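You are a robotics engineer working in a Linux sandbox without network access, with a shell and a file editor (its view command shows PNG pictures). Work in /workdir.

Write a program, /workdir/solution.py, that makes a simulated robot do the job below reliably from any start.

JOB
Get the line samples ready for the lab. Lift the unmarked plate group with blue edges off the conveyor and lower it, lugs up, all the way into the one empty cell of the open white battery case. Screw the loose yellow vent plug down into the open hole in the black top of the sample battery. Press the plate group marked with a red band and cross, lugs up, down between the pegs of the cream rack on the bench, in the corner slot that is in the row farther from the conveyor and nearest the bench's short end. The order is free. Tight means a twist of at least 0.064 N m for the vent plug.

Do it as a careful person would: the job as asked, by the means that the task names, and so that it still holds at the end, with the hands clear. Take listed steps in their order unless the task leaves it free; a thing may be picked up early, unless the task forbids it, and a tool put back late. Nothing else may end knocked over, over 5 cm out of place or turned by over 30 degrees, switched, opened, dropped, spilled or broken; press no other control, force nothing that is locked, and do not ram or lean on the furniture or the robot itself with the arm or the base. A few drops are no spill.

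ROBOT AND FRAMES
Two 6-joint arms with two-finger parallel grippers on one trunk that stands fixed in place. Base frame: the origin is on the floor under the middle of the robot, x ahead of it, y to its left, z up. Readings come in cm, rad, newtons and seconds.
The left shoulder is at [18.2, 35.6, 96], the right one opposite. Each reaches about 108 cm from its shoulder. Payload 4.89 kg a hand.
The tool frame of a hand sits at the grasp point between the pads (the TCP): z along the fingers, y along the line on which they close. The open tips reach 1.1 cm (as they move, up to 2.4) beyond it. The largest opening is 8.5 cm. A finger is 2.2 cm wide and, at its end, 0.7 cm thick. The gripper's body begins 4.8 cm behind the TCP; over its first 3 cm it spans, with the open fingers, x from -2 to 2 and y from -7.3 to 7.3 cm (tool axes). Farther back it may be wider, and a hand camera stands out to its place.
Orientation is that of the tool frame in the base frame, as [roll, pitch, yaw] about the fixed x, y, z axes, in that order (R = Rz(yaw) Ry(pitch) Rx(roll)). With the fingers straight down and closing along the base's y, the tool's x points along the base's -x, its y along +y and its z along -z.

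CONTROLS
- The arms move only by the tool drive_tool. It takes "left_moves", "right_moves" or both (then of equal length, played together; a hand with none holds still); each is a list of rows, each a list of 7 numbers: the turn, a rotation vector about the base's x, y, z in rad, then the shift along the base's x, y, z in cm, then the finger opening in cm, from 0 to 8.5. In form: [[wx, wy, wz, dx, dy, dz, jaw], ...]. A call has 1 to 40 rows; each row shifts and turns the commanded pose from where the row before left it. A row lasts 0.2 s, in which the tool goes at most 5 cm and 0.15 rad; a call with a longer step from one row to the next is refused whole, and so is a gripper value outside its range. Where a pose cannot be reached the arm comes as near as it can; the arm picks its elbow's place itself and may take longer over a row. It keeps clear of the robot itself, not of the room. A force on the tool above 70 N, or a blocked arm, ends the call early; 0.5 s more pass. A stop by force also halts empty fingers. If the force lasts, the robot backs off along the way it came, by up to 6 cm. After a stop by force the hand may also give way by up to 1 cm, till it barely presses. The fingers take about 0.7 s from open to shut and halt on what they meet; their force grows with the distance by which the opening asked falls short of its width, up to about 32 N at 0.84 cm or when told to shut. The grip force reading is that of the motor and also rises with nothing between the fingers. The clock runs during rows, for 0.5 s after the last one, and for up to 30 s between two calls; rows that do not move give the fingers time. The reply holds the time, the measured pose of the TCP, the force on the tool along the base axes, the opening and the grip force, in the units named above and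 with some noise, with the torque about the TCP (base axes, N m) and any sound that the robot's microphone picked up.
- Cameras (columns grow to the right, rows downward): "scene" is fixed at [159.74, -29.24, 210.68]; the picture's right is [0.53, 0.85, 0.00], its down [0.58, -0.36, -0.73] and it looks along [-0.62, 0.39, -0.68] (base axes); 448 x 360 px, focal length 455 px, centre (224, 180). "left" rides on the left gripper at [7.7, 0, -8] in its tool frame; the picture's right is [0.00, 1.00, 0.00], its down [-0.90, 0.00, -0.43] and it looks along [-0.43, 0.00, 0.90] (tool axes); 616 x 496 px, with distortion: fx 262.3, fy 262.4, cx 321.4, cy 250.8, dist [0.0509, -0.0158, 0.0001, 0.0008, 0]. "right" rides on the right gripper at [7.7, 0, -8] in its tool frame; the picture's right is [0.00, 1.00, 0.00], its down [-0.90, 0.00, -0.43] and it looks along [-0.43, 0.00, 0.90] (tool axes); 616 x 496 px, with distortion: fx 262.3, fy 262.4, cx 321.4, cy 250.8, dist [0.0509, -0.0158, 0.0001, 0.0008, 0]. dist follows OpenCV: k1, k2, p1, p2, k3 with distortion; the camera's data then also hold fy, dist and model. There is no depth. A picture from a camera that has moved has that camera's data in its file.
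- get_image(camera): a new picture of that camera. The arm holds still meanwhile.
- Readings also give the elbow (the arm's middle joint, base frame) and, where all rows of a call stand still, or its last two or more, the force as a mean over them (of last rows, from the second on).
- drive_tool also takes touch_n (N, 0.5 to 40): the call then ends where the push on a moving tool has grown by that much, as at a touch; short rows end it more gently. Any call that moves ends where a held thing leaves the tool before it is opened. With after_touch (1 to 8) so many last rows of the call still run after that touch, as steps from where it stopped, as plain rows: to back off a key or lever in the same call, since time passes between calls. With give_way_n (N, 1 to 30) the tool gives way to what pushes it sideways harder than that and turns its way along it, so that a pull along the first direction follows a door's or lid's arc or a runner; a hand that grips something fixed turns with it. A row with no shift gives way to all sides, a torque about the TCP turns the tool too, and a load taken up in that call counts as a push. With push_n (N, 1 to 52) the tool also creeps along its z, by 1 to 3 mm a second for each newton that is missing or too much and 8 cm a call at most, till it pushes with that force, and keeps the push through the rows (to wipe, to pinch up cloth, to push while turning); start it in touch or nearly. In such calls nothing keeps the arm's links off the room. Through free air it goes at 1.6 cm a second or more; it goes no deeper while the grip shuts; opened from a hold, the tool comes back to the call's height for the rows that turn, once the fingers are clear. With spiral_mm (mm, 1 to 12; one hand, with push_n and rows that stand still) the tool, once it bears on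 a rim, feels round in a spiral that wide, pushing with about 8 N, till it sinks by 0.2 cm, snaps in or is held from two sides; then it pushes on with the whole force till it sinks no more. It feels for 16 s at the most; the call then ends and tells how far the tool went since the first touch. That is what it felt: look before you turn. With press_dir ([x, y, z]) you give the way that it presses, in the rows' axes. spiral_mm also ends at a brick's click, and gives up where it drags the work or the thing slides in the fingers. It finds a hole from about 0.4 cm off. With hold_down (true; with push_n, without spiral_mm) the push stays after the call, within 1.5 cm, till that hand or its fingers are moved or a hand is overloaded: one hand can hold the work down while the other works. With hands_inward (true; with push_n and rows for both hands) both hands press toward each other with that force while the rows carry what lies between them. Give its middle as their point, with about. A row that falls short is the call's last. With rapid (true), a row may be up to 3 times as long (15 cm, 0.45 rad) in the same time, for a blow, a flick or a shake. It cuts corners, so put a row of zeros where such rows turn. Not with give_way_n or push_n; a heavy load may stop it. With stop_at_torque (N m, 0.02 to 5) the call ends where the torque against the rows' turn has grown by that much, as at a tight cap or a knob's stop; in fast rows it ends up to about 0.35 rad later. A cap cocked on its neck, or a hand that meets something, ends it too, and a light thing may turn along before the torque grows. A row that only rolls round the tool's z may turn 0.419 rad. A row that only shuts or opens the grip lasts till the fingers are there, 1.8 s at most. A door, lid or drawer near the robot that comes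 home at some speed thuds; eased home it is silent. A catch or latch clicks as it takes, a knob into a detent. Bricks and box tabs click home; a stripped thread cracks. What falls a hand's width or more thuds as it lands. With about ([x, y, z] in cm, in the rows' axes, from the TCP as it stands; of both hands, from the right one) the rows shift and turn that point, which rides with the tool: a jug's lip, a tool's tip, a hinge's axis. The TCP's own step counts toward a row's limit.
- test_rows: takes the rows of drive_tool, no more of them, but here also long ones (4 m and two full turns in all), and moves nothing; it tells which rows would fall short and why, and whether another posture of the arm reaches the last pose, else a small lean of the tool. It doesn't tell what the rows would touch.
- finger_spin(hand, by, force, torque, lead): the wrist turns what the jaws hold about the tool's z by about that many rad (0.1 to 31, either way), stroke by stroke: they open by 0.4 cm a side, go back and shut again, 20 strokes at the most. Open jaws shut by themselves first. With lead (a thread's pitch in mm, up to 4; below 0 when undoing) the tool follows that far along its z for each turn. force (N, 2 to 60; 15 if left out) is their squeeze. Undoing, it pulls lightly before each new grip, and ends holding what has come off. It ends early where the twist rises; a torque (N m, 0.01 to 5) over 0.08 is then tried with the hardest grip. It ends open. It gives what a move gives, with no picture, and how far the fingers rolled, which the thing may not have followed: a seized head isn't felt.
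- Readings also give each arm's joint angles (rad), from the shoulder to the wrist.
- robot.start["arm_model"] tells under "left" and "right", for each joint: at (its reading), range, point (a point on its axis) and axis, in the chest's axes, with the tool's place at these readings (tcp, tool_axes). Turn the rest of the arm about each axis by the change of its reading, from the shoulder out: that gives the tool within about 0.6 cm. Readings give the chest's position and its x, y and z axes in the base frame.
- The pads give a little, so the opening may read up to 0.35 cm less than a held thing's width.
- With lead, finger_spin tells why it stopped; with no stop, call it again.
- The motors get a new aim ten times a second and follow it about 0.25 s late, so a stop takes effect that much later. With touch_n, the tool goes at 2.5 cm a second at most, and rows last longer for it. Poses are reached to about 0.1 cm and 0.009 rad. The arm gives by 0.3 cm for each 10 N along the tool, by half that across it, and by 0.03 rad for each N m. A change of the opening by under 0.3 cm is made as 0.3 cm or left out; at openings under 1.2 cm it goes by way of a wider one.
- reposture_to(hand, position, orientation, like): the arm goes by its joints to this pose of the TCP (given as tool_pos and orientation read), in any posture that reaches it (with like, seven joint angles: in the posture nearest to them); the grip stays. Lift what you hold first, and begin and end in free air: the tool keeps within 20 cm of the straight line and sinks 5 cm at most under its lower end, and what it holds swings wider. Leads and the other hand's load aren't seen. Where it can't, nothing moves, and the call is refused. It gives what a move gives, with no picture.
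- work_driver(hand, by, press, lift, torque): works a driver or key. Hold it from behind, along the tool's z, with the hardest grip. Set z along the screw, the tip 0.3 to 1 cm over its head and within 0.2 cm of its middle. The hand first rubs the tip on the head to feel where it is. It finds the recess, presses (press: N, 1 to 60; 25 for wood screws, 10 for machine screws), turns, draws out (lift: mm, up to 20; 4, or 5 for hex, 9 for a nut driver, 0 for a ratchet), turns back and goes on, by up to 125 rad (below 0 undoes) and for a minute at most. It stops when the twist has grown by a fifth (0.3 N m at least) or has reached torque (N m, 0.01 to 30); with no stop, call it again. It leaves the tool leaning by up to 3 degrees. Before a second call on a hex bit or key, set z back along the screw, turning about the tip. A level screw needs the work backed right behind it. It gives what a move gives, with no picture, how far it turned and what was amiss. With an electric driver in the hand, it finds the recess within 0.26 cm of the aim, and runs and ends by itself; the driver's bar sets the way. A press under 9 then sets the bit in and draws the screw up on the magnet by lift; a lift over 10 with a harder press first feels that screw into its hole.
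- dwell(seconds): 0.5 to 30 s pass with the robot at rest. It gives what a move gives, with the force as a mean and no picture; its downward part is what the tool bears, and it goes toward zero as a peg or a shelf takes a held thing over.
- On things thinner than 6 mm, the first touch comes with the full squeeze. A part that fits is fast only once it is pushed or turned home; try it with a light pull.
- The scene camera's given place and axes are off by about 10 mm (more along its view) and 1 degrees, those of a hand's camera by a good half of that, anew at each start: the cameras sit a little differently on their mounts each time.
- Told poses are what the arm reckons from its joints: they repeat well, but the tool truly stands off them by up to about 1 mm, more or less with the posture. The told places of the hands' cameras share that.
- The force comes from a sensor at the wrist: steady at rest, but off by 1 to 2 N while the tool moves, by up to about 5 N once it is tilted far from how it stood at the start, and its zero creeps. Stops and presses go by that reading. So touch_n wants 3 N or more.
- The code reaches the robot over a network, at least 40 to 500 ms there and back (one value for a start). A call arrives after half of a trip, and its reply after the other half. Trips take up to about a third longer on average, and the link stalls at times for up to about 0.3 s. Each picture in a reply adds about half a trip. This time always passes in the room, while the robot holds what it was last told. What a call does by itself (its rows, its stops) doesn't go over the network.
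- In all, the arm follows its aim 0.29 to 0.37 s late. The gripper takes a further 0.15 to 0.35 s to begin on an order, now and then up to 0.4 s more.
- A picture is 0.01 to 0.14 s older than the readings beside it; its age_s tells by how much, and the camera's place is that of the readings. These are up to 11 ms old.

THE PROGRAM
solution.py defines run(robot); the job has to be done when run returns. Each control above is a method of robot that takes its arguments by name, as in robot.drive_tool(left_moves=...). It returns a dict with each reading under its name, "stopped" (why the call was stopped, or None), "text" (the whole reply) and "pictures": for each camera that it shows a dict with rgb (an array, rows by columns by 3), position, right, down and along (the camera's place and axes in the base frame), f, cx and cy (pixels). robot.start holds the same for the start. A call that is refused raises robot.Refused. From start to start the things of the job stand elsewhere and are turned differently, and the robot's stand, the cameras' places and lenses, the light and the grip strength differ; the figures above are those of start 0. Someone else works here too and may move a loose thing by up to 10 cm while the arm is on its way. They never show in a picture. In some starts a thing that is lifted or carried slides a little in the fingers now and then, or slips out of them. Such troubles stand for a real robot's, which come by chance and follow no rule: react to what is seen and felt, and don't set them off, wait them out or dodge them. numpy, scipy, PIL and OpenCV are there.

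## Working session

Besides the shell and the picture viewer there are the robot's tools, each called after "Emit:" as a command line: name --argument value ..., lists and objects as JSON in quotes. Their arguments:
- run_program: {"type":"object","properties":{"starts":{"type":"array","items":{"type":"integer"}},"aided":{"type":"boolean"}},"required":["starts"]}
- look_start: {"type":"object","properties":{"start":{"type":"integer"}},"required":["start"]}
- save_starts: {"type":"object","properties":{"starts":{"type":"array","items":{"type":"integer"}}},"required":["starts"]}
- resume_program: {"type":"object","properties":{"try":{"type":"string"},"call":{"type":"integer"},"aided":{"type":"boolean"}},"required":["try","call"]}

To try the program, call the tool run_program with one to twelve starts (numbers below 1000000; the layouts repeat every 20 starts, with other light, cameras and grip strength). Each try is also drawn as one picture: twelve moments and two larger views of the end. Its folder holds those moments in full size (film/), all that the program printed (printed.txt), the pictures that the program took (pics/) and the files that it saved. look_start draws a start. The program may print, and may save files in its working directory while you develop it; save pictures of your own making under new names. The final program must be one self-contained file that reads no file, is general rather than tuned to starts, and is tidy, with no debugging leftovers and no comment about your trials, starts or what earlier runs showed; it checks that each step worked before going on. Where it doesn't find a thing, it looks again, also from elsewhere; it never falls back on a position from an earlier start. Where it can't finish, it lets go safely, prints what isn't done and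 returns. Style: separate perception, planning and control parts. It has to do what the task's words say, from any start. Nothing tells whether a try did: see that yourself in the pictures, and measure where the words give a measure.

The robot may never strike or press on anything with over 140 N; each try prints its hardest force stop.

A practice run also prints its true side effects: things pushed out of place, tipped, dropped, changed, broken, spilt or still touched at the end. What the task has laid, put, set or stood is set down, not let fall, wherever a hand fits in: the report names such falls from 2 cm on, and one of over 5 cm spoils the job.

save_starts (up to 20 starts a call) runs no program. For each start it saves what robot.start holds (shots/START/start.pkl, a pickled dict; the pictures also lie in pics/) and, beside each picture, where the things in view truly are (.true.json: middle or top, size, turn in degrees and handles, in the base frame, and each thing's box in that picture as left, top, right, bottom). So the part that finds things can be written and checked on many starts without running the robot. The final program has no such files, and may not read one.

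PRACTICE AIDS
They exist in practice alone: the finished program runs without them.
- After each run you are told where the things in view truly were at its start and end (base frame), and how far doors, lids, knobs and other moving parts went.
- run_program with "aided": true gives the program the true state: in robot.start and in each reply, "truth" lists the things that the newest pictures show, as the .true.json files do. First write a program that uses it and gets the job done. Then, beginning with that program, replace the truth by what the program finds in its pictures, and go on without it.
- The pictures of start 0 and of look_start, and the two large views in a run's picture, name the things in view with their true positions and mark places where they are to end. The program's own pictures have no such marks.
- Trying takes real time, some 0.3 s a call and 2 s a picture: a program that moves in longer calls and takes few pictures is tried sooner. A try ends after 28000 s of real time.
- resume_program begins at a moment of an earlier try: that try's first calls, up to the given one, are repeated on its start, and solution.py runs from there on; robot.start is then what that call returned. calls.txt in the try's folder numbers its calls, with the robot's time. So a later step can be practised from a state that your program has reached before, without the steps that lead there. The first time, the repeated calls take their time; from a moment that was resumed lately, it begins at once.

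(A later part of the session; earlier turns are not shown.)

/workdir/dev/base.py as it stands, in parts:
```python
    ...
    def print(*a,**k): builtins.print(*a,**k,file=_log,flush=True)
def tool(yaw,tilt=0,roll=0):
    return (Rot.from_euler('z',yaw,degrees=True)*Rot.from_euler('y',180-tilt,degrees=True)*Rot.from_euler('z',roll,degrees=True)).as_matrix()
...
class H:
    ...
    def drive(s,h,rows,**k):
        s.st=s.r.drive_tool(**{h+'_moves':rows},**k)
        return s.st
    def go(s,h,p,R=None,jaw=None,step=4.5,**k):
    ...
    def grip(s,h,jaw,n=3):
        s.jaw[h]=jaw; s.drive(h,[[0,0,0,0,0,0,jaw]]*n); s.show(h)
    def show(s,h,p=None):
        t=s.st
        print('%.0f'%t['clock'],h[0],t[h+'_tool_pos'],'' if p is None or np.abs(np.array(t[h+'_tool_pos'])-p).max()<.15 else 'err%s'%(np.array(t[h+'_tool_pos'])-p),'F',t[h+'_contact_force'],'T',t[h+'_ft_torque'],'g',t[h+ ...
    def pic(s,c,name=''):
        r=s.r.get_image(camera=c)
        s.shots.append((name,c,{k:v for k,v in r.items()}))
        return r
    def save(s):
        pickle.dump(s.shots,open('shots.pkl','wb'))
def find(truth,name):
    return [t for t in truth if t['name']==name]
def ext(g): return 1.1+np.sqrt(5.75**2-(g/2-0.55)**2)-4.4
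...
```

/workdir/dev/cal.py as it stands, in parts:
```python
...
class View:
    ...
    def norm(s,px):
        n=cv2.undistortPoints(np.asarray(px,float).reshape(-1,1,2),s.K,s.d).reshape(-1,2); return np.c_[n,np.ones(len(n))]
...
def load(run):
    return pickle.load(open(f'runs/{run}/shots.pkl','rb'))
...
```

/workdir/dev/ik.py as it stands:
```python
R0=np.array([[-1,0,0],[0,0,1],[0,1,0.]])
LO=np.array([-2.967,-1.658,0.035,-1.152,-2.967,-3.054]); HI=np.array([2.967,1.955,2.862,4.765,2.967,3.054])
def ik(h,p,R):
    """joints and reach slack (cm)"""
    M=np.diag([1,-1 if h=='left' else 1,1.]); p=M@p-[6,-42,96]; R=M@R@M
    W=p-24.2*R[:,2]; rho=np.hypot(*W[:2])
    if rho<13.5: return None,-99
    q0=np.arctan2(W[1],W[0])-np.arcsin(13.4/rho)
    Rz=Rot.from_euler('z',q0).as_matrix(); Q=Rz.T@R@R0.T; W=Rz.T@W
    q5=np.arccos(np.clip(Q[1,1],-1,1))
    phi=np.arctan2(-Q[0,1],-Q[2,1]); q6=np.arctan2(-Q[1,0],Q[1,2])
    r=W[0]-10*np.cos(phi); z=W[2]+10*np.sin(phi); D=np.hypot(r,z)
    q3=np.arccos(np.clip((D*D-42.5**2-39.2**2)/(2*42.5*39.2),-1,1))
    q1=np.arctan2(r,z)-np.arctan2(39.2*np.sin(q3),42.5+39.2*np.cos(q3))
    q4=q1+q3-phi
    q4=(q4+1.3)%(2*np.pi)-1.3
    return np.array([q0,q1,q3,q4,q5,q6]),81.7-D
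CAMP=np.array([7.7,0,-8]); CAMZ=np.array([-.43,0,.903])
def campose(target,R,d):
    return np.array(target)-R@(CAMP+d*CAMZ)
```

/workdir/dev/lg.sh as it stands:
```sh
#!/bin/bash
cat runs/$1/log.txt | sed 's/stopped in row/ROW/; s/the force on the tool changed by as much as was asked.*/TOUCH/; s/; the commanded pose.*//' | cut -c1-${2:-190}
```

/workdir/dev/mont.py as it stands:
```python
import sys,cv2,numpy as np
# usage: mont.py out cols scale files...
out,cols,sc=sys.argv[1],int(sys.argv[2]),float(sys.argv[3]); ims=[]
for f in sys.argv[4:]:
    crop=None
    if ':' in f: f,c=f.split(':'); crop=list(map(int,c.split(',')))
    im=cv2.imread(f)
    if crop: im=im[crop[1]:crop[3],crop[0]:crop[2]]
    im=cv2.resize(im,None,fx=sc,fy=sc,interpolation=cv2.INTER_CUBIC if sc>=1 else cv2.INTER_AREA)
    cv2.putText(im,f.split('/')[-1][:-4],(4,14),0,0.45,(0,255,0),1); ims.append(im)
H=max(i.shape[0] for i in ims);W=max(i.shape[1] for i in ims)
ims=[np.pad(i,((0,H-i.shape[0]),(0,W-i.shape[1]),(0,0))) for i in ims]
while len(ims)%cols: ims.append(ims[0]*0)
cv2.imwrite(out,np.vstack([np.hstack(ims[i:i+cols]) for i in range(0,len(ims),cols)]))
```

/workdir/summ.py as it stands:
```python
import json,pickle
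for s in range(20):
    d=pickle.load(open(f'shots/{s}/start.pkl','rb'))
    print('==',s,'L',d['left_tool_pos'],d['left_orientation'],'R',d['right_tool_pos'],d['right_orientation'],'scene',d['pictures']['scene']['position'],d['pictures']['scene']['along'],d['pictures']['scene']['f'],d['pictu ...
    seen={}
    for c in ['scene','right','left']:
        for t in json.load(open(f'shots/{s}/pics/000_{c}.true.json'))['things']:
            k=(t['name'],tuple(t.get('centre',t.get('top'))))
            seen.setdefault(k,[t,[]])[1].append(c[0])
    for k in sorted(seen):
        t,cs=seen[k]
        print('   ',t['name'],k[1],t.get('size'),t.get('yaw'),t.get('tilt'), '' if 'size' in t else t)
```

```bash
cd /workdir; python summ.py | grep -v "vent plug" | cut -c1-170 | head -150; ls runs/011_start1 runs/011_start1/*/ | head -60; bash dev/lg.sh 011_start1 170 | tail -45
```

```text
== 0 L [33.45, 65.59, 130.41] [3.141, 0.0, -3.142] R [37.81, -8.96, 123.52] [-3.141, 0.003, 3.141] scene [159.74 -29.24 210.68] [-0.6176  0.3866 -0.6849] 455.2 262.3 262.
    dry sample battery (80.9, -18.7, 99.6) [13.7, 28.4, 19.3] 54.0 0 
    fourth rack slot (82.7, 5.7, 90.8) [12.4, 4.3] 45.0 None 
    plate group (107.5, 61.2, 99.5) [11.8, 3.8, 15.1] 45.0 0 
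    red-crossed plate group (42.5, 4.3, 97.5) [11.8, 3.8, 15.1] 45.0 0 
    white plate group (60.7, 12.6, 97.9) [11.8, 3.8, 15.1] 135.0 0 
    white plate group (63.9, 15.8, 97.9) [11.8, 3.8, 15.1] 135.0 0 
== 1 L [36.83, 62.85, 123.58] [3.14, 0.003, -3.14] R [44.06, -17.54, 123.54] [3.14, 0.0, 3.141] scene [171.32 -52.39 186.96] [-0.7056  0.4754 -0.5254] 425.6 262.3 262.3
    dry sample battery (70.9, -23.1, 99.6) [13.7, 28.4, 19.3] 89.0 0 
    fourth rack slot (82.7, -1.4, 90.8) [12.4, 4.3] 45.0 None 
    plate group (107.5, 54.1, 99.5) [11.8, 3.8, 15.1] 45.0 0 
    red-crossed plate group (43.6, -1.7, 97.5) [11.8, 3.8, 15.1] 45.0 0 
    white plate group (61.7, 6.6, 97.9) [11.8, 3.8, 15.1] 135.0 0 
    white plate group (64.9, 9.8, 97.9) [11.8, 3.8, 15.1] 135.0 0 
== 2 L [45.24, 13.94, 123.5] [3.142, -0.005, 3.138] R [36.75, -12.48, 131.72] [3.14, 0.002, 3.141] scene [187.28 -74.68 181.82] [-0.6856  0.5384 -0.49  ] 494.5 262.3 262.
    dry sample battery (93.0, -37.3, 99.6) [13.7, 28.4, 19.3] -142.0 0 
    empty battery case (74.6, 14.5, 98.0) [13.7, 27.6, 16.0] 135.0 0 
    fourth rack slot (82.7, -1.4, 90.8) [12.4, 4.3] 45.0 None 
    plate group (107.5, 54.1, 99.5) [11.8, 3.8, 15.1] 45.0 0 
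    red-crossed plate group (48.4, -1.8, 97.5) [11.8, 3.8, 15.1] 45.0 0 
    white plate group (66.6, 6.5, 97.9) [11.8, 3.8, 15.1] 135.0 0 
    white plate group (69.8, 9.7, 97.9) [11.8, 3.8, 15.1] 135.0 0 
    white plate group (73.0, 12.9, 97.9) [11.8, 3.8, 15.1] 135.0 0 
    white plate group (79.4, 19.3, 97.9) [11.8, 3.8, 15.1] 135.0 0 
== 3 L [32.36, 21.39, 134.96] [3.142, 0.0, 3.141] R [36.6, -12.73, 131.57] [3.138, 0.002, -3.142] scene [167.88 -48.34 191.48] [-0.6969  0.4759 -0.5366] 448.2 262.3 262.3
    dry sample battery (70.5, -19.2, 99.6) [13.7, 28.4, 19.3] -105.0 0 
    fourth rack slot (75.7, 5.6, 90.8) [12.4, 4.3] 45.0 None 
    plate group (100.4, 61.2, 99.5) [11.8, 3.8, 15.1] 45.0 0 
    red-crossed plate group (36.5, 5.4, 97.5) [11.8, 3.8, 15.1] 45.0 0 
    white plate group (54.7, 13.6, 97.9) [11.8, 3.8, 15.1] 135.0 0 
== 4 L [37.66, 63.4, 126.5] [3.14, 0.0, 3.142] R [43.29, -19.34, 123.49] [-3.141, 0.0, -3.141] scene [120.66 -45.95 172.16] [-0.4607  0.5792 -0.6725] 329.5 262.3 262.3
    dry sample battery (81.3, -21.9, 99.6) [13.7, 28.4, 19.3] 44.0 0 
    fourth rack slot (82.7, -1.4, 90.8) [12.4, 4.3] 45.0 None 
    plate group (107.5, 54.2, 99.5) [11.8, 3.8, 15.1] 45.0 0 
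    red-crossed plate group (42.1, 4.5, 97.5) [11.8, 3.8, 15.1] 45.0 0 
    white plate group (60.3, 12.8, 97.9) [11.8, 3.8, 15.1] 135.0 0 
== 5 L [35.76, 15.1, 133.45] [3.141, 0.0, 3.141] R [36.97, -11.59, 130.21] [3.141, -0.001, 3.141] scene [167.56 -35.09 221.55] [-0.5909  0.3033 -0.7475] 460.8 262.3 262.3
    dry sample battery (94.6, -35.5, 99.6) [13.7, 28.4, 19.3] 54.0 0 
    fourth rack slot (82.7, -1.4, 90.8) [12.4, 4.3] 45.0 None 
    plate group (107.5, 54.1, 99.5) [11.8, 3.8, 15.1] 45.0 0 
    red-crossed plate group (49.1, 3.9, 97.5) [11.8, 3.8, 15.1] 45.0 0 
== 6 L [35.09, 64.26, 130.56] [3.142, 0.0, -3.141] R [37.56, -9.72, 125.59] [3.138, 0.0, 3.141] scene [148.82 -11.46 176.94] [-0.7499  0.2892 -0.595 ] 315.9 262.3 262.3
    dry sample battery (81.0, -21.7, 99.6) [13.7, 28.4, 19.3] -134.0 0 
    fourth rack slot (79.2, 2.1, 90.8) [12.4, 4.3] 45.0 None 
    plate group (104.0, 57.7, 99.5) [11.8, 3.8, 15.1] 45.0 0 
    red-crossed plate group (39.7, 1.5, 97.5) [11.8, 3.8, 15.1] 45.0 0 
    white plate group (57.9, 9.8, 97.9) [11.8, 3.8, 15.1] 135.0 0 
    white plate group (61.1, 13.0, 97.9) [11.8, 3.8, 15.1] 135.0 0 
== 7 L [38.13, 59.64, 128.22] [-3.142, 0.0, 3.14] R [34.21, -18.26, 130.71] [-3.141, 0.0, -3.141] scene [159.25 -43.25 180.88] [-0.6985  0.3755 -0.6092] 313.4 262.3 262.3
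    dry sample battery (89.9, -45.8, 99.6) [13.7, 28.4, 19.3] -140.0 0 
    fourth rack slot (86.3, -5.0, 90.8) [12.4, 4.3] 45.0 None 
    plate group (111.0, 50.6, 99.5) [11.8, 3.8, 15.1] 45.0 0 
    red-crossed plate group (51.6, -5.0, 97.5) [11.8, 3.8, 15.1] 45.0 0 
== 8 L [35.56, 65.33, 126.89] [3.142, 0.0, 3.141] R [44.33, -16.83, 123.48] [3.141, 0.0, 3.142] scene [111.87 -55.   173.05] [-0.4469  0.6365 -0.6286] 347.9 262.3 262.3
    dry sample battery (65.8, -20.5, 99.6) [13.7, 28.4, 19.3] -88.0 0 
    fourth rack slot (75.7, 5.6, 90.8) [12.4, 4.3] 45.0 None 
    plate group (100.4, 61.2, 99.5) [11.8, 3.8, 15.1] 45.0 0 
    red-crossed plate group (35.1, 4.0, 97.5) [11.8, 3.8, 15.1] 45.0 0 
    white plate group (53.2, 12.2, 97.9) [11.8, 3.8, 15.1] 135.0 0 
    white plate group (56.4, 15.4, 97.9) [11.8, 3.8, 15.1] 135.0 0 
== 9 L [35.73, 62.23, 129.3] [3.14, 0.0, 3.141] R [35.74, -15.07, 126.93] [3.141, 0.0, -3.141] scene [ 20.1  109.49 214.61] [ 0.4226 -0.6221 -0.6591] 494.5 262.3 262.3
    dry sample battery (76.9, -25.9, 99.6) [13.7, 28.4, 19.3] 54.0 0 
    plate group (111.0, 50.6, 99.5) [11.8, 3.8, 15.1] 45.0 0 
    red-crossed plate group (46.7, -5.7, 97.5) [11.8, 3.8, 15.1] 45.0 0 
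== 10 L [37.07, 62.71, 126.08] [-3.142, 0.0, 3.14] R [43.76, -18.36, 123.44] [3.14, -0.002, -3.142] scene [114.7  -66.13 216.42] [-0.3078  0.5516 -0.7752] 403.0 262.3 262
    dry sample battery (69.6, -28.7, 99.6) [13.7, 28.4, 19.3] -126.0 0 
    fourth rack slot (82.7, -1.4, 90.8) [12.4, 4.3] 45.0 None 
    plate group (107.5, 54.1, 99.5) [11.8, 3.8, 15.1] 45.0 0 
    red-crossed plate group (43.4, 3.2, 97.5) [11.8, 3.8, 15.1] 45.0 0 
    white plate group (61.6, 11.5, 97.9) [11.8, 3.8, 15.1] 135.0 0 
== 11 L [38.51, 61.29, 123.52] [3.141, 0.003, -3.138] R [35.87, -14.67, 127.67] [3.141, 0.0, -3.14] scene [ 33.49  97.3  227.57] [ 0.3365 -0.5663 -0.7524] 494.5 262.3 262
    dry sample battery (82.9, -34.9, 99.6) [13.7, 28.4, 19.3] -136.0 0 
    fourth rack slot (82.7, -1.4, 90.8) [12.4, 4.3] 45.0 None 
    plate group (107.5, 54.1, 99.5) [11.8, 3.8, 15.1] 45.0 0 
    red-crossed plate group (43.7, -1.6, 97.5) [11.8, 3.8, 15.1] 45.0 0 
== 12 L [37.61, 9.53, 123.48] [-3.141, 0.0, -3.141] R [34.09, -18.53, 132.58] [3.141, 0.0, 3.141] scene [120.   -53.61 195.29] [-0.3424  0.4156 -0.8426] 326.2 262.3 262.3
    dry sample battery (81.5, -40.0, 99.6) [13.7, 28.4, 19.3] 45.0 0 
    empty battery case (72.4, 10.2, 98.0) [13.7, 27.6, 16.0] 135.0 0 
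    fourth rack slot (86.3, -5.0, 90.8) [12.4, 4.3] 45.0 None 
    plate group (111.0, 50.6, 99.5) [11.8, 3.8, 15.1] 45.0 0 
    red-crossed plate group (46.2, -6.1, 97.5) [11.8, 3.8, 15.1] 45.0 0 
    white plate group (64.4, 2.2, 97.9) [11.8, 3.8, 15.1] 135.0 0 
    white plate group (67.6, 5.4, 97.9) [11.8, 3.8, 15.1] 135.0 0 
    white plate group (70.8, 8.6, 97.9) [11.8, 3.8, 15.1] 135.0 0 
== 13 L [39.11, 62.55, 123.49] [3.142, 0.0, -3.141] R [34.76, -17.21, 131.65] [3.142, 0.0, 3.141] scene [194.49 -81.72 214.8 ] [-0.6626  0.5129 -0.5459] 494.5 262.3 262.3
    dry sample battery (77.1, -30.9, 99.6) [13.7, 28.4, 19.3] -21.0 0 
    fourth rack slot (79.2, 2.1, 90.8) [12.4, 4.3] 45.0 None 
    plate group (104.0, 57.7, 99.5) [11.8, 3.8, 15.1] 45.0 0 
    red-crossed plate group (40.1, 1.9, 97.5) [11.8, 3.8, 15.1] 45.0 0 
    tamper foot (74.0, 86.5, 110.5) None None None {'name': 'tamper foot', 'centre': [74.0, 86.5, 110.5], 'moves': 'slides', 'axis': [0.0, 0.0, -1.0], 'now': -0.0, 'shut_
== 14 L [27.04, 53.14, 131.78] [3.14, 0.0, 3.142] R [41.67, -22.62, 128.03] [3.14, 0.0, 3.142] scene [113.32 -74.   165.45] [-0.3896  0.7165 -0.5787] 343.9 262.3 262.3
    dry sample battery (75.9, -35.6, 99.6) [13.7, 28.4, 19.3] -142.0 0 
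    fourth rack slot (82.7, -1.4, 90.8) [12.4, 4.3] 45.0 None 
    plate group (107.5, 54.1, 99.5) [11.8, 3.8, 15.1] 45.0 0 
    red-crossed plate group (43.6, -1.6, 97.5) [11.8, 3.8, 15.1] 45.0 0 
== 15 L [26.32, 54.05, 131.59] [3.142, 0.0, -3.141] R [50.53, -24.18, 123.5] [-3.142, 0.0, -3.141] scene [160.64 -33.74 210.92] [-0.6641  0.3642 -0.6529] 424.6 262.3 262.
    dry sample battery (71.1, -24.3, 99.6) [13.7, 28.4, 19.3] 156.0 0 
    fourth rack slot (82.7, -1.4, 90.8) [12.4, 4.3] 45.0 None 
    plate group (107.5, 54.1, 99.5) [11.8, 3.8, 15.1] 45.0 0 
    red-crossed plate group (42.2, -3.0, 97.5) [11.8, 3.8, 15.1] 45.0 0 
    white plate group (60.4, 5.2, 97.9) [11.8, 3.8, 15.1] 135.0 0 
    white plate group (63.6, 8.4, 97.9) [11.8, 3.8, 15.1] 135.0 0 
== 16 L [35.97, 62.61, 131.02] [3.141, 0.0, 3.141] R [43.9, -17.79, 123.54] [3.14, 0.0, 3.141] scene [112.1  -70.88 171.45] [-0.3352  0.6845 -0.6474] 304.0 262.3 262.3
    dry sample battery (87.4, -33.3, 99.6) [13.7, 28.4, 19.3] 39.0 0 
    fourth rack slot (82.7, -1.4, 90.8) [12.4, 4.3] 45.0 None 
    plate group (107.5, 54.1, 99.5) [11.8, 3.8, 15.1] 45.0 0 
    red-crossed plate group (48.5, 3.2, 97.5) [11.8, 3.8, 15.1] 45.0 0 
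== 17 L [39.45, 63.8, 123.51] [-3.142, 0.0, -3.141] R [35.92, -14.59, 128.59] [3.141, 0.0, -3.141] scene [105.66 -24.88 195.26] [-0.3518  0.4051 -0.8439] 319.5 262.3 262.
    dry sample battery (66.6, -22.1, 99.6) [13.7, 28.4, 19.3] -134.0 0 
    fourth rack slot (79.2, 2.1, 90.8) [12.4, 4.3] 45.0 None 
    plate group (104.0, 57.7, 99.5) [11.8, 3.8, 15.1] 45.0 0 
    red-crossed plate group (44.5, 2.2, 97.5) [11.8, 3.8, 15.1] 45.0 0 
    tamper foot (74.0, 86.5, 110.5) None None None {'name': 'tamper foot', 'centre': [74.0, 86.5, 110.5], 'moves': 'slides', 'axis': [0.0, 0.0, -1.0], 'now': -0.0, 'shut_
== 18 L [37.4, 60.82, 126.34] [-3.141, 0.0, -3.14] R [43.13, -19.82, 126.89] [3.14, 0.0, 3.14] scene [169.12 -15.29 168.52] [-0.8325  0.1939 -0.5189] 293.0 262.3 262.3
    dry sample battery (79.5, -39.8, 99.6) [13.7, 28.4, 19.3] -135.0 0 
    fourth rack slot (86.3, -5.0, 90.8) [12.4, 4.3] 45.0 None 
    plate group (111.0, 50.6, 99.5) [11.8, 3.8, 15.1] 45.0 0 
    red-crossed plate group (51.9, -0.4, 97.5) [11.8, 3.8, 15.1] 45.0 0 
== 19 L [35.74, 64.01, 123.51] [3.139, 0.0, 3.14] R [44.37, -16.82, 123.48] [3.141, 0.002, 3.142] scene [119.17 -32.54 193.44] [-0.4252  0.3923 -0.8157] 301.5 262.3 262.3
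    dry sample battery (83.9, -27.8, 99.6) [13.7, 28.4, 19.3] 42.0 0 
    fourth rack slot (79.2, 2.1, 90.8) [12.4, 4.3] 45.0 None 
    plate group (104.0, 57.7, 99.5) [11.8, 3.8, 15.1] 45.0 0 
    red-crossed plate group (39.9, 6.8, 97.5) [11.8, 3.8, 15.1] 45.0 0 
    white plate group (58.1, 15.1, 97.9) [11.8, 3.8, 15.1] 135.0 0 
runs/011_start1:
calls.txt
film
film.png
log.txt
pics
printed.txt
shots.pkl
solution.py

runs/011_start1/film/:
00_0s.png
01_6s.png
02_17s.png
03_23s.png
04_28s.png
05_34s.png
06_46s.png
07_52s.png
08_59s.png
09_64s.png
10_76s.png
11_80s.png

runs/011_start1/pics/:
000_left.json
000_left.png
000_right.json
000_right.png
000_scene.json
000_scene.png
010_right.json
010_right.png
018_right.json
018_right.png
022_right.json
022_right.png
027_right.json
027_right.png
031_right.json
031_right.png
035_right.json
035_right.png
039_right.json
039_right.png
042_right.json
042_right.png
050_right.json
050_right.png
058_right.json
058_right.png
065_right.json
065_right.png
24 r [79.65, -4.48, 111.95]  F [1.1, -0.2, 1.2] T [-0.02, 0.18, 0.05] g 5.96 0.0 
   TRUE red-cross [82.7, -1.4, 98.3] 45.0 0 [90.8, 105.9]
25 r [74.02, -10.05, 116.0]  F [0.8, -0.4, 1.0] T [0.03, 0.15, 0.03] g 5.96 0.1 
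plug
27 r [62.61, -5.78, 116.75]  F [1.4, 0.5, 0.8] T [-0.07, 0.19, 0.07] g 4.96 0.1 
28 r [62.66, -5.81, 102.14] err[ 0.04 -0.04  5.37] F [0.4, 1.8, 4.2] T [-0.45, 0.18, -0.04] g 4.96 0.2 ROW 5 (right hand): the force on the tool passed its limit at 70 N 
   PLUG [62.9, -5.0, 90.8] 45.0 0 [90.0, 91.6]
30 r [62.68, -5.86, 102.12] err[ 0.06 -0.09  9.35] F [0.8, -1.1, 2.0] T [0.01, 0.17, 0.03] g 4.96 0.1 ROW 2 (right hand): TOUCH
32 r [62.67, -5.85, 102.21]  F [-0.5, 0.8, 3.4] T [-0.33, 0.11, -0.08] g 0.0 19.6  stops so far: 1, the hardest at 70 N
33 r [62.78, -6.51, 100.95] err[ 0.16 -0.74  6.18] F [1.5, 3.0, 4.9] T [-0.69, 0.41, -0.07] g 0.0 0.1 ROW 2 (right hand): the force on the tool passed its limit at 75 N (
   PLUG [62.9, -5.0, 90.8] 45.0 0 [90.0, 91.6]
34 r [62.63, -5.72, 115.92]  F [0.9, 0.3, 0.0] T [-0.05, 0.1, 0.03] g 0.0 0.1  stops so far: 2, the hardest at 75 N
36 r [81.44, -25.65, 113.41] err[0.06 0.06 0.24] F [0.6, -0.6, 1.9] T [0.04, 0.19, 0.04] g 0.0 0.0  stops so far: 2, the hardest at 75 N
   PLUG [77.7, -25.5, 108.2] 89.0 0 [107.4, 109.0]
37 r [81.46, -25.66, 111.93] err[0.08 0.05 0.26] F [-0.3, -0.9, 1.6] T [0.12, 0.04, 0.06] g 0.0 0.1  stops so far: 2, the hardest at 75 N
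40 r [81.42, -25.66, 110.5] err[0.04 0.05 0.53] F [-0.3, -0.7, 1.5] T [0.09, 0.05, 0.02] g 0.0 0.0 ROW 12 (right hand): TOUCH
   PLUG [77.7, -25.5, 108.2] 89.0 0 [107.4, 109.0]
42 r [81.5, -25.17, 110.52]  F [-0.1, -1.0, 0.8] T [0.14, 0.01, 0.03] g 0.0 0.2  stops so far: 2, the hardest at 75 N
[-180.02   21.08  155.62]
44 r [81.78, -24.85, 110.52]  F [-1.2, -0.8, 1.8] T [0.19, -0.05, 0.05] g 0.0 0.0  stops so far: 2, the hardest at 75 N
[179.62  21.31 120.89]
   PLUG [77.7, -25.5, 108.2] 89.0 0 [107.4, 109.0]
46 r [81.86, -24.89, 110.53]  F [-0.3, -1.6, 0.2] T [0.19, -0.04, 0.05] g 3.8 0.1  stops so far: 2, the hardest at 75 N
51 r [81.43, -25.62, 110.53]  F [0.4, -0.5, 1.2] T [0.08, 0.12, 0.02] g 0.0 18.9  stops so far: 2, the hardest at 75 N
52 r [81.5, -25.2, 110.54]  F [0.2, -1.3, 1.8] T [0.18, 0.11, 0.04] g 0.0 19.0  stops so far: 2, the hardest at 75 N
[179.68  21.2  155.5 ]
54 r [81.86, -24.81, 110.52]  F [0.2, -0.7, 1.2] T [0.14, 0.04, 0.0] g 0.0 19.0  stops so far: 2, the hardest at 75 N
[179.79  21.2  121.3 ]
   PLUG [77.7, -25.5, 108.2] 89.0 0 [107.4, 109.0]
56 r [81.82, -24.85, 110.52]  F [-0.7, -1.2, 0.5] T [0.15, -0.08, 0.04] g 3.8 0.0  stops so far: 2, the hardest at 75 N
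61 r [81.43, -25.65, 110.53]  F [0.4, -0.9, 1.4] T [0.08, 0.12, 0.05] g 0.0 19.5  stops so far: 2, the hardest at 75 N
62 r [81.52, -25.22, 110.52]  F [-0.1, -1.3, 0.9] T [0.17, 0.03, 0.05] g 0.0 19.3  stops so far: 2, the hardest at 75 N
[179.74  21.2  155.5 ]
64 r [81.81, -24.82, 110.51]  F [-0.7, -0.5, 2.0] T [0.08, 0.0, 0.02] g 0.0 19.6  stops so far: 2, the hardest at 75 N
[179.74  21.2  121.07]
   PLUG [77.7, -25.5, 108.2] 89.0 0 [107.4, 109.0]
66 r [81.89, -24.89, 110.51]  F [-0.4, -0.9, 0.2] T [0.09, -0.06, 0.04] g 3.8 0.1  stops so far: 2, the hardest at 75 N
70 r [81.4, -25.61, 110.54]  F [0.1, -0.5, 1.4] T [0.04, 0.08, 0.02] g 0.0 19.7  stops so far: 2, the hardest at 75 N
72 r [81.53, -25.14, 110.53]  F [-0.1, -0.5, 1.4] T [0.07, 0.03, 0.0] g 0.0 19.6  stops so far: 2, the hardest at 75 N
[179.51  21.2  155.44]
74 r [81.89, -24.84, 110.53]  F [-0.1, -0.9, 0.4] T [0.12, 0.01, 0.02] g 0.0 19.7  stops so far: 2, the hardest at 75 N
[179.91  21.2  121.24]
   PLUG [77.7, -25.5, 108.2] 89.0 0 [107.4, 109.0]
76 r [81.89, -24.86, 110.53]  F [0.0, -1.0, 0.0] T [0.11, 0.01, 0.02] g 3.8 0.1  stops so far: 2, the hardest at 75 N
80 r [81.39, -25.61, 110.55]  F [0.0, -1.2, 0.5] T [0.16, 0.04, 0.06] g 0.0 18.9  stops so far: 2, the hardest at 75 N
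```

View /workdir/start0/pics/000_scene.png

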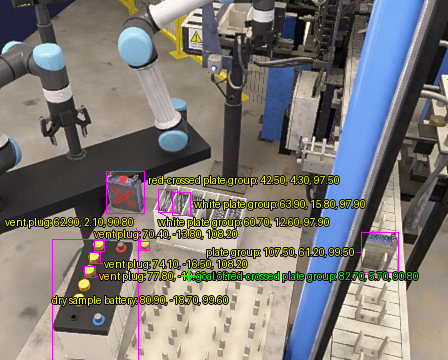

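```bash
cd /workdir; python dev/mont.py v/a.png 2 1 runs/011_start1/film/04_28s.png runs/011_start1/film/05_34s.png runs/011_start1/pics/027_right.png runs/011_start1/pics/031_right.png; python -c "
import cv2;print(cv2.imread('v/a.png').shape)"; ls runs/006_start5/pics runs/003_start8/pics | grep png
```

```text
(992, 1280, 3)
000_left.png
000_right.png
000_scene.png
003_left.png
006_left.png
008_left.png
010_left.png
014_left.png
020_right.png
022_right.png
027_right.png
032_right.png
037_right.png
042_right.png
000_left.png
000_right.png
000_scene.png
003_right.png
006_right.png
008_right.png
010_right.png
013_right.png
015_right.png
019_left.png
022_left.png
024_left.png
027_left.png
029_left.png
032_left.png
```

View /workdir/v/a.png

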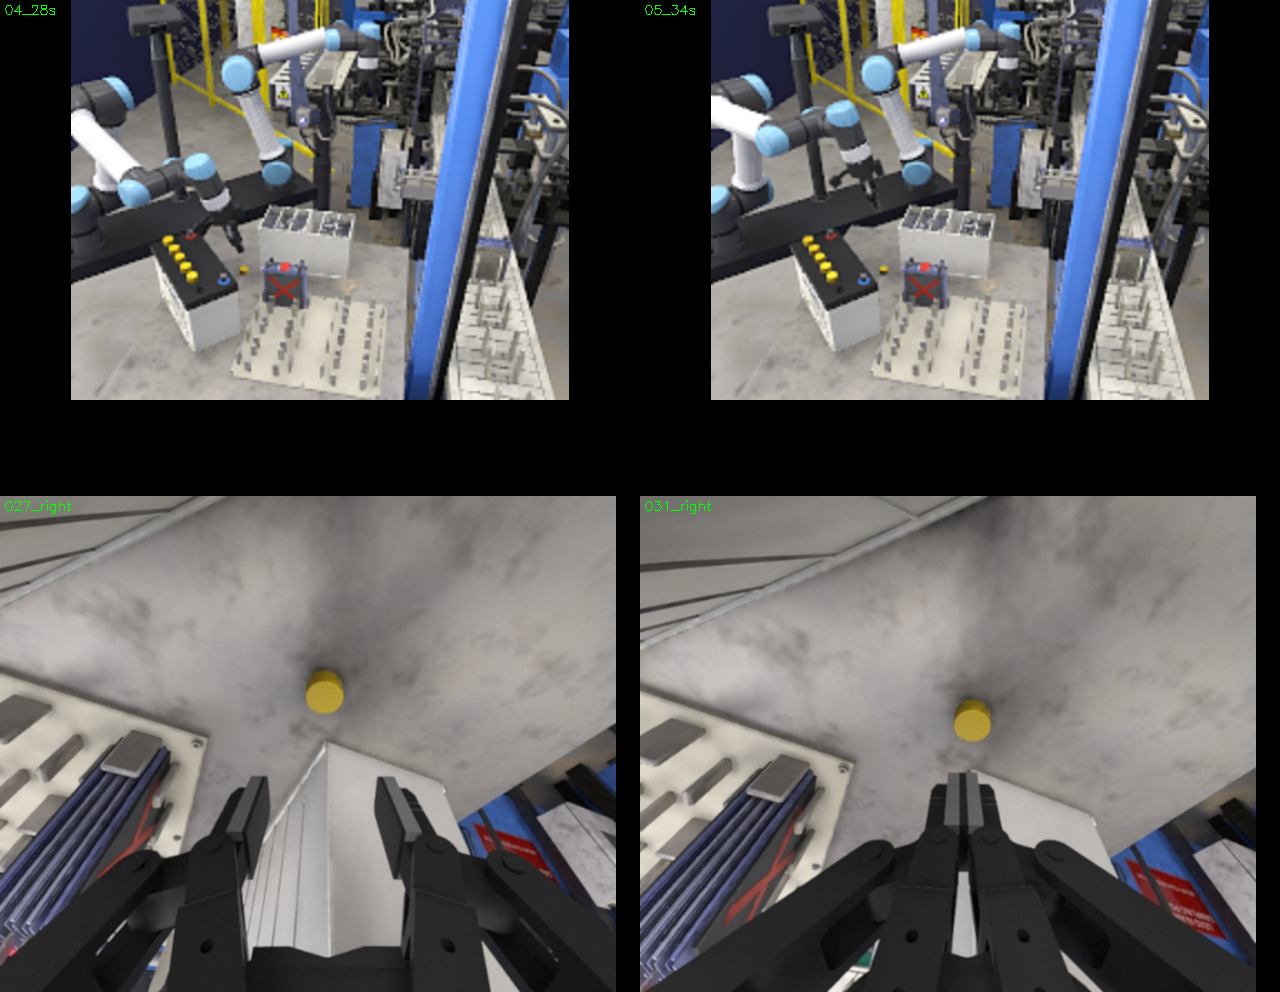

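```bash
cd /workdir; python - <<'E'
import pickle
for run in ('010_start18','007_start16'):
    S=pickle.load(open(f'runs/{run}/shots.pkl','rb'))
    print(run,[(i,c) for i,(n,c,r) in enumerate(S)])
E
ls runs/010_start18/pics | grep png | tr '\n' ' '; python dev/mont.py v/a.png 4 0.62 $(ls runs/010_start18/pics/*.png | tail -n +4 | head -20)
```

```text
010_start18 [(0, 'left'), (1, 'left'), (2, 'left'), (3, 'left'), (4, 'left'), (5, 'left'), (6, 'left'), (7, 'left'), (8, 'left'), (9, 'left'), (10, 'scene'), (11, 'left'), (12, 'left'), (13, 'right'), (14, 'scene'), (15, 'right'), (16, 'right'), (17, 'scene'), (18, 'right'), (19, 'right'), (20, 'right'), (21, 'right')]
007_start16 [(0, 'right'), (1, 'right'), (2, 'right'), (3, 'right'), (4, 'right'), (5, 'right'), (6, 'right'), (7, 'right'), (8, 'right'), (9, 'right'), (10, 'right'), (11, 'right')]
000_left.png 000_right.png 000_scene.png 003_left.png 008_left.png 013_left.png 015_left.png 020_left.png 026_left.png 029_left.png 031_left.png 033_left.png 036_left.png 038_scene.png 039_left.png 043_left.png 045_right.png 046_scene.png 049_right.png 052_right.png 053_scene.png 058_right.png 062_right.png 064_right.png 067_right.png 
```

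View /workdir/v/a.png

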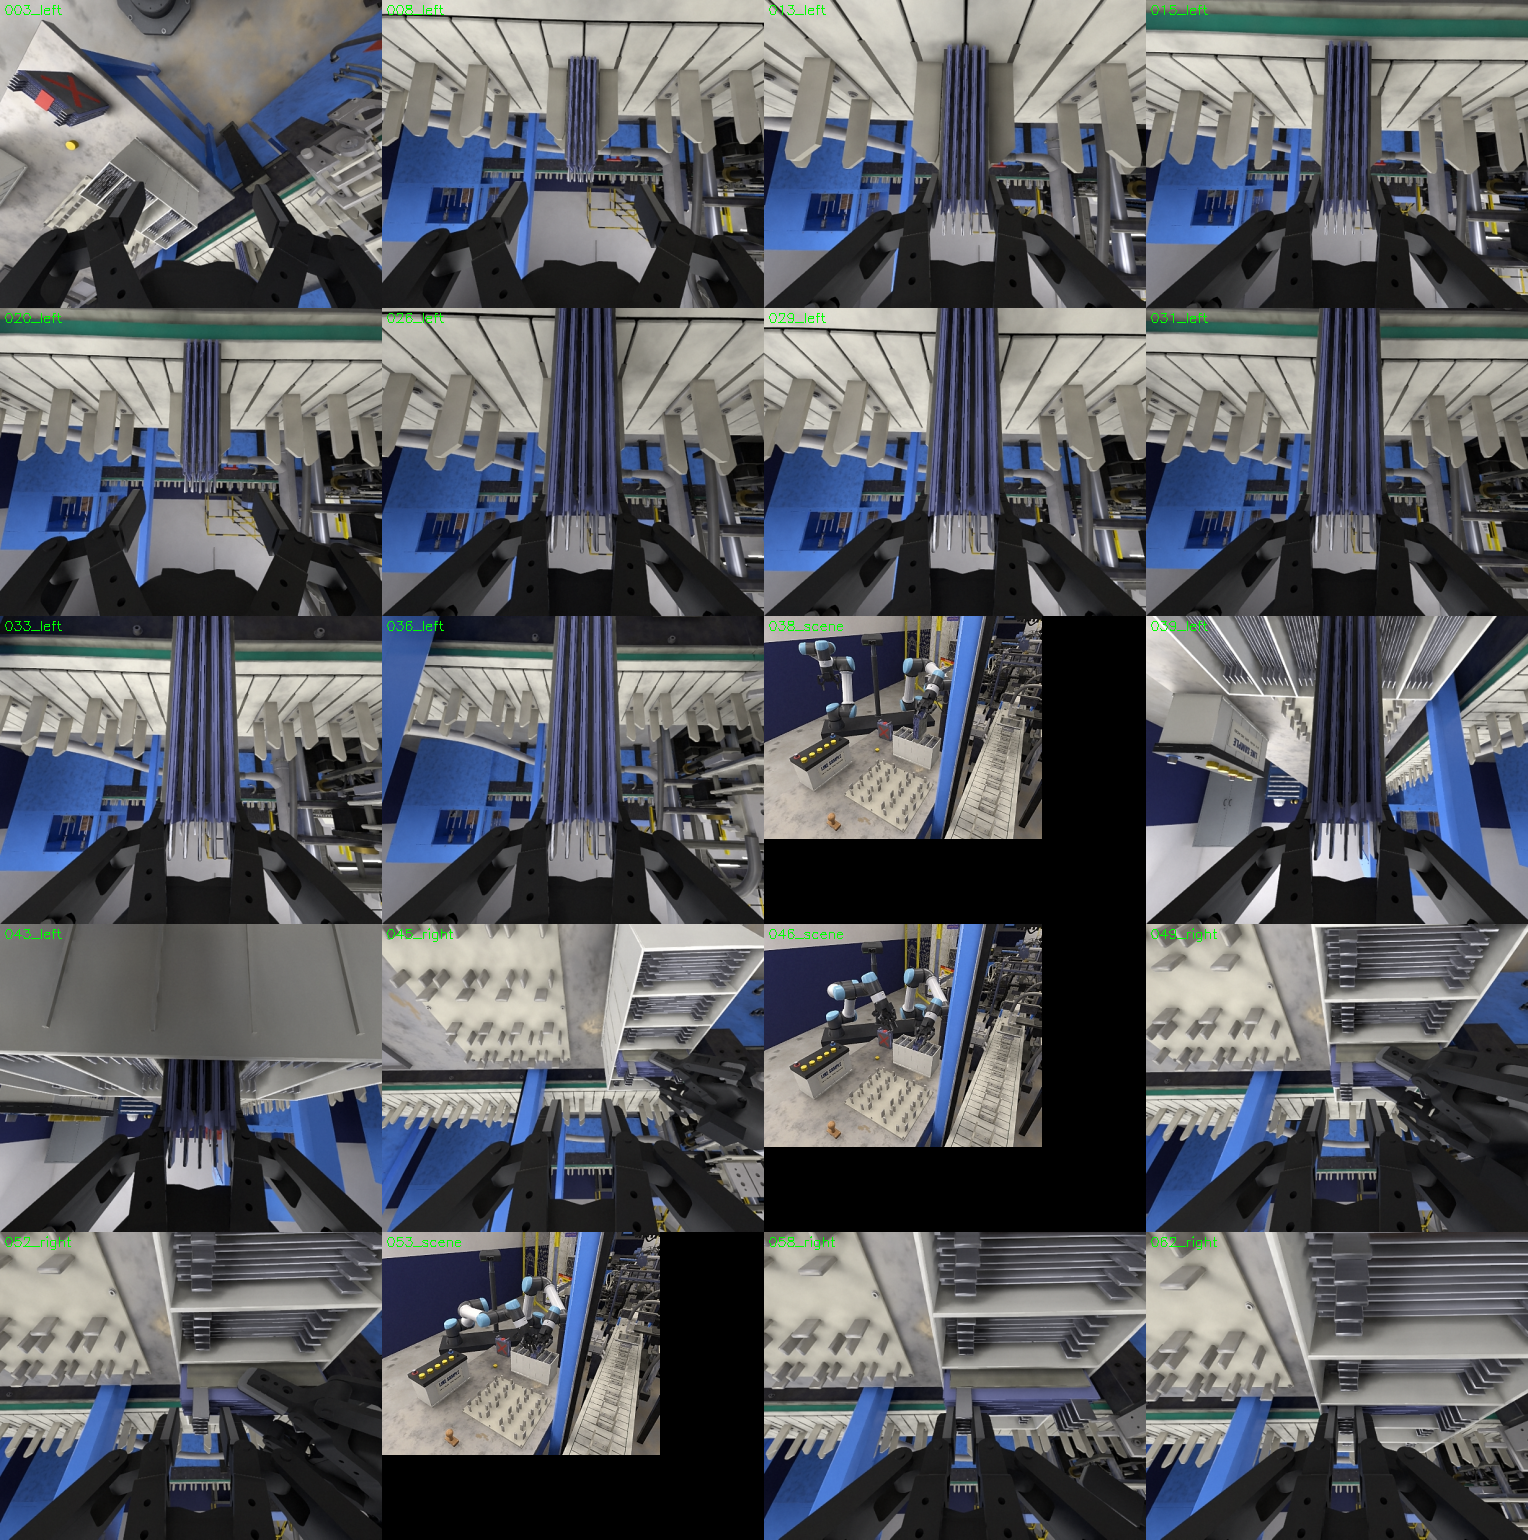

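```bash
cd /workdir; cat > dev/col.py <<'E'
def hand_spheres(g):
    e=ext(g); S=[]
    for s in (-1,1):
        for x in (-.6,.6):
            S+=[(x,s*(g/2+.4),e-.5,.5),(x,s*(g/2+.55),e-1.6,.62),(x,s*(g/2+.7),e-2.9,.75)]
        S+=[(0,s*(g/2+1.3),e-4.8,1.5),(0,s*(3.2+g*.25),-5.5,2),(0,s*(4.4+g*.1),-8,2.2)]
    S+=[(0,0,-8,3.2),(0,0,-11,4.2),(0,0,-14,4.4),(0,0,-17.5,4.6),(0,0,-21,4.6),(0,0,-24.2,5),(0,0,-27,4.6),(8.2,0,-9.1,3.4),(5.5,0,-13,2.5)]
    return np.array(S)
def boxd(P,c,yaw,half):
    a=np.radians(yaw); q=(P-c)@np.array([[np.cos(a),-np.sin(a),0],[np.sin(a),np.cos(a),0],[0,0,1]])
    d=np.abs(q)-half
    return np.linalg.norm(np.maximum(d,0),axis=-1)+np.minimum(d.max(-1),0)
def clear(p,R,g,boxes):
    S=hand_spheres(g); P=p+S[:,:3]@R.T
    return min((boxd(P,*b)-S[:,3]).min() for b in boxes)
def boxes_of(tr):
    return [(np.array(t['centre']),t['yaw'],np.array(t['size'])/2) for t in tr if t['name'] in('dry sample battery','empty battery case','red-crossed plate group')]
E
cat > dev/e8.py <<'E'
def run(robot):
    h=H(robot); r='right'; l='left'; tr=robot.start['truth']
    # hand portraits
    h.go(r,[45,-10,125],tool(0,0),jaw=4)
    R=tool(-90,64.5); h.go(l,campose([42,-10,134],R,32)+[0,0,0],R); h.pic(l,'side')
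    h.go(r,[45,-10,125],tool(-80,0),jaw=4); h.pic(l,'front')
    h.go(l,[40,50,130],tool(0,0))
    h.go(r,[50,-15,128],tool(0,0)); tr=h.pic(r)['truth']+tr
    h.go(r,[50,-10,128],tool(60,-10)); tr=h.pic(r)['truth']+tr
    b=find(tr,'dry sample battery')[0]; a=np.radians(b['yaw']); bx=np.array([np.cos(a),np.sin(a),0]); by=np.array([-np.sin(a),np.cos(a),0])
    hole=np.array(b['centre'])*[1,1,0]-2.27*bx-11.33*by; print('hole',hole)
    plug=np.array(min(find(tr,'vent plug'),key=lambda t:t['centre'][2])['centre'])*[1,1,0]
    B=boxes_of(tr)
    def pl(c):
        t=h.pic(r)['truth']; t=min(find(t,'vent plug'),key=lambda x:np.linalg.norm(np.array(x['centre'])[:2]-c[:2])); print('   PLUG',t)
    best=[]
    for t in (0,10,20,30):
        for yaw in range(-150,180,10):
            R=tool(yaw,t); off=-2.39*R[:,2]+(1.1*np.sin(np.radians(t))+.15)*Z; p=plug+90*Z+off
            best.append((min(clear(p+dz*Z,R,4.5,B) for dz in range(0,20,2)),t,yaw))
        print(sorted([x for x in best if x[1]==t])[-3:])
    c,t,yaw=max([x for x in best if x[1]==0]); 
    if c<.5: h.save(); return
    R=tool(yaw,t); off=-2.39*R[:,2]+(1.1*np.sin(np.radians(t))+.15)*Z; p=plug+90*Z+off
    h.go(r,p+24*Z,R,jaw=4.5); h.go(r,p+4*Z,touch_n=8); pl(plug); h.go(r,p,step=1,touch_n=6); h.grip(r,0,4); h.go(r,p+2*Z); pl(plug); h.go(r,p+23*Z)
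    R=tool(0,t); off=-2.39*R[:,2]+(1.1*np.sin(np.radians(t))+.15)*Z; p=hole+107.4*Z+off
    h.go(r,p+5*Z,R); pl(hole); h.go(r,p+2*Z,R); h.go(r,p-.2*Z,R,step=.15,touch_n=4); pl(hole)
    h.drive(r,[[0]*7]*3,push_n=6); h.show(r); pl(hole)
    for k in range(5):
        h.st=robot.finger_spin(hand=r,by=3.1,force=15,torque=0.08,lead=2.5); h.show(r); pl(hole)
    h.save()
E
cat dev/base.py dev/ik.py dev/col.py dev/e8.py > solution.py
```

```text
(no output)
```

Emit:
run_program --starts '[8]' --aided true

```text
start 8: the program ran to its end; ended at 62 s after 35 calls; force stops 0; side effects: none; picture: runs/012_start8/film.png
truly, at the start (base frame, cm): plate group middle [100.4, 61.2, 99.5], turned 45.0 degrees; dry sample battery middle [65.8, -20.5, 99.6], turned -88.0 degrees; red-crossed plate group middle [35.1, 4.0, 97.5], turned 45.0 degrees; fourth rack slot top [75.7, 5.6, 90.8], turned 45.0 degrees; vent plug middle [58.8, -18.6, 108.2], turned -88.0 degrees; vent plug middle [63.4, -18.4, 108.2], turned -88.0 degrees; vent plug middle [67.9, -18.2, 108.2], turned -88.0 degrees; vent plug middle [72.5, -18.0, 108.2], turned -88.0 degrees; vent plug middle [77.0, -17.8, 108.2], turned -88.0 degrees; vent plug middle [55.9, 2.1, 90.8], turned 45.0 degrees; white plate group middle [53.2, 12.2, 97.9], turned 135.0 degrees; white plate group middle [56.4, 15.4, 97.9], turned 135.0 degrees
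truly, at the end (base frame, cm): plate group middle [100.4, 61.2, 99.5], turned 45.0 degrees; dry sample battery middle [65.8, -20.5, 99.6], turned -88.0 degrees; red-crossed plate group middle [35.1, 4.0, 97.5], turned 45.0 degrees; fourth rack slot top [75.7, 5.6, 90.8], turned 45.0 degrees; white plate group middle [53.2, 12.2, 97.9], turned 135.0 degrees; white plate group middle [56.4, 15.4, 97.9], turned 135.0 degrees; vent plug middle [58.8, -18.6, 108.2], turned -88.0 degrees; vent plug middle [63.4, -18.4, 108.2], turned -88.0 degrees; white plate group middle [59.6, 18.6, 97.9], turned 135.0 degrees; vent plug middle [67.9, -18.2, 108.2], turned -88.0 degrees; vent plug middle [45.9, 10.9, 90.8], turned -122.0 degrees; empty battery case middle [61.2, 20.2, 98.0], turned 135.0 degrees; vent plug middle [72.5, -18.0, 108.2], turned -88.0 degrees; vent plug middle [77.0, -17.8, 108.2], turned -88.0 degrees; white plate group middle [66.0, 25.0, 97.9], turned 135.0 degrees; white plate group middle [69.2, 28.2, 97.9], turned 135.0 degrees
truly, parts that move: top bench drawer slides from 0 (shut) to 380 (open) mm: 0 at the start, 0 to 0 on the way, 0 at the end
```

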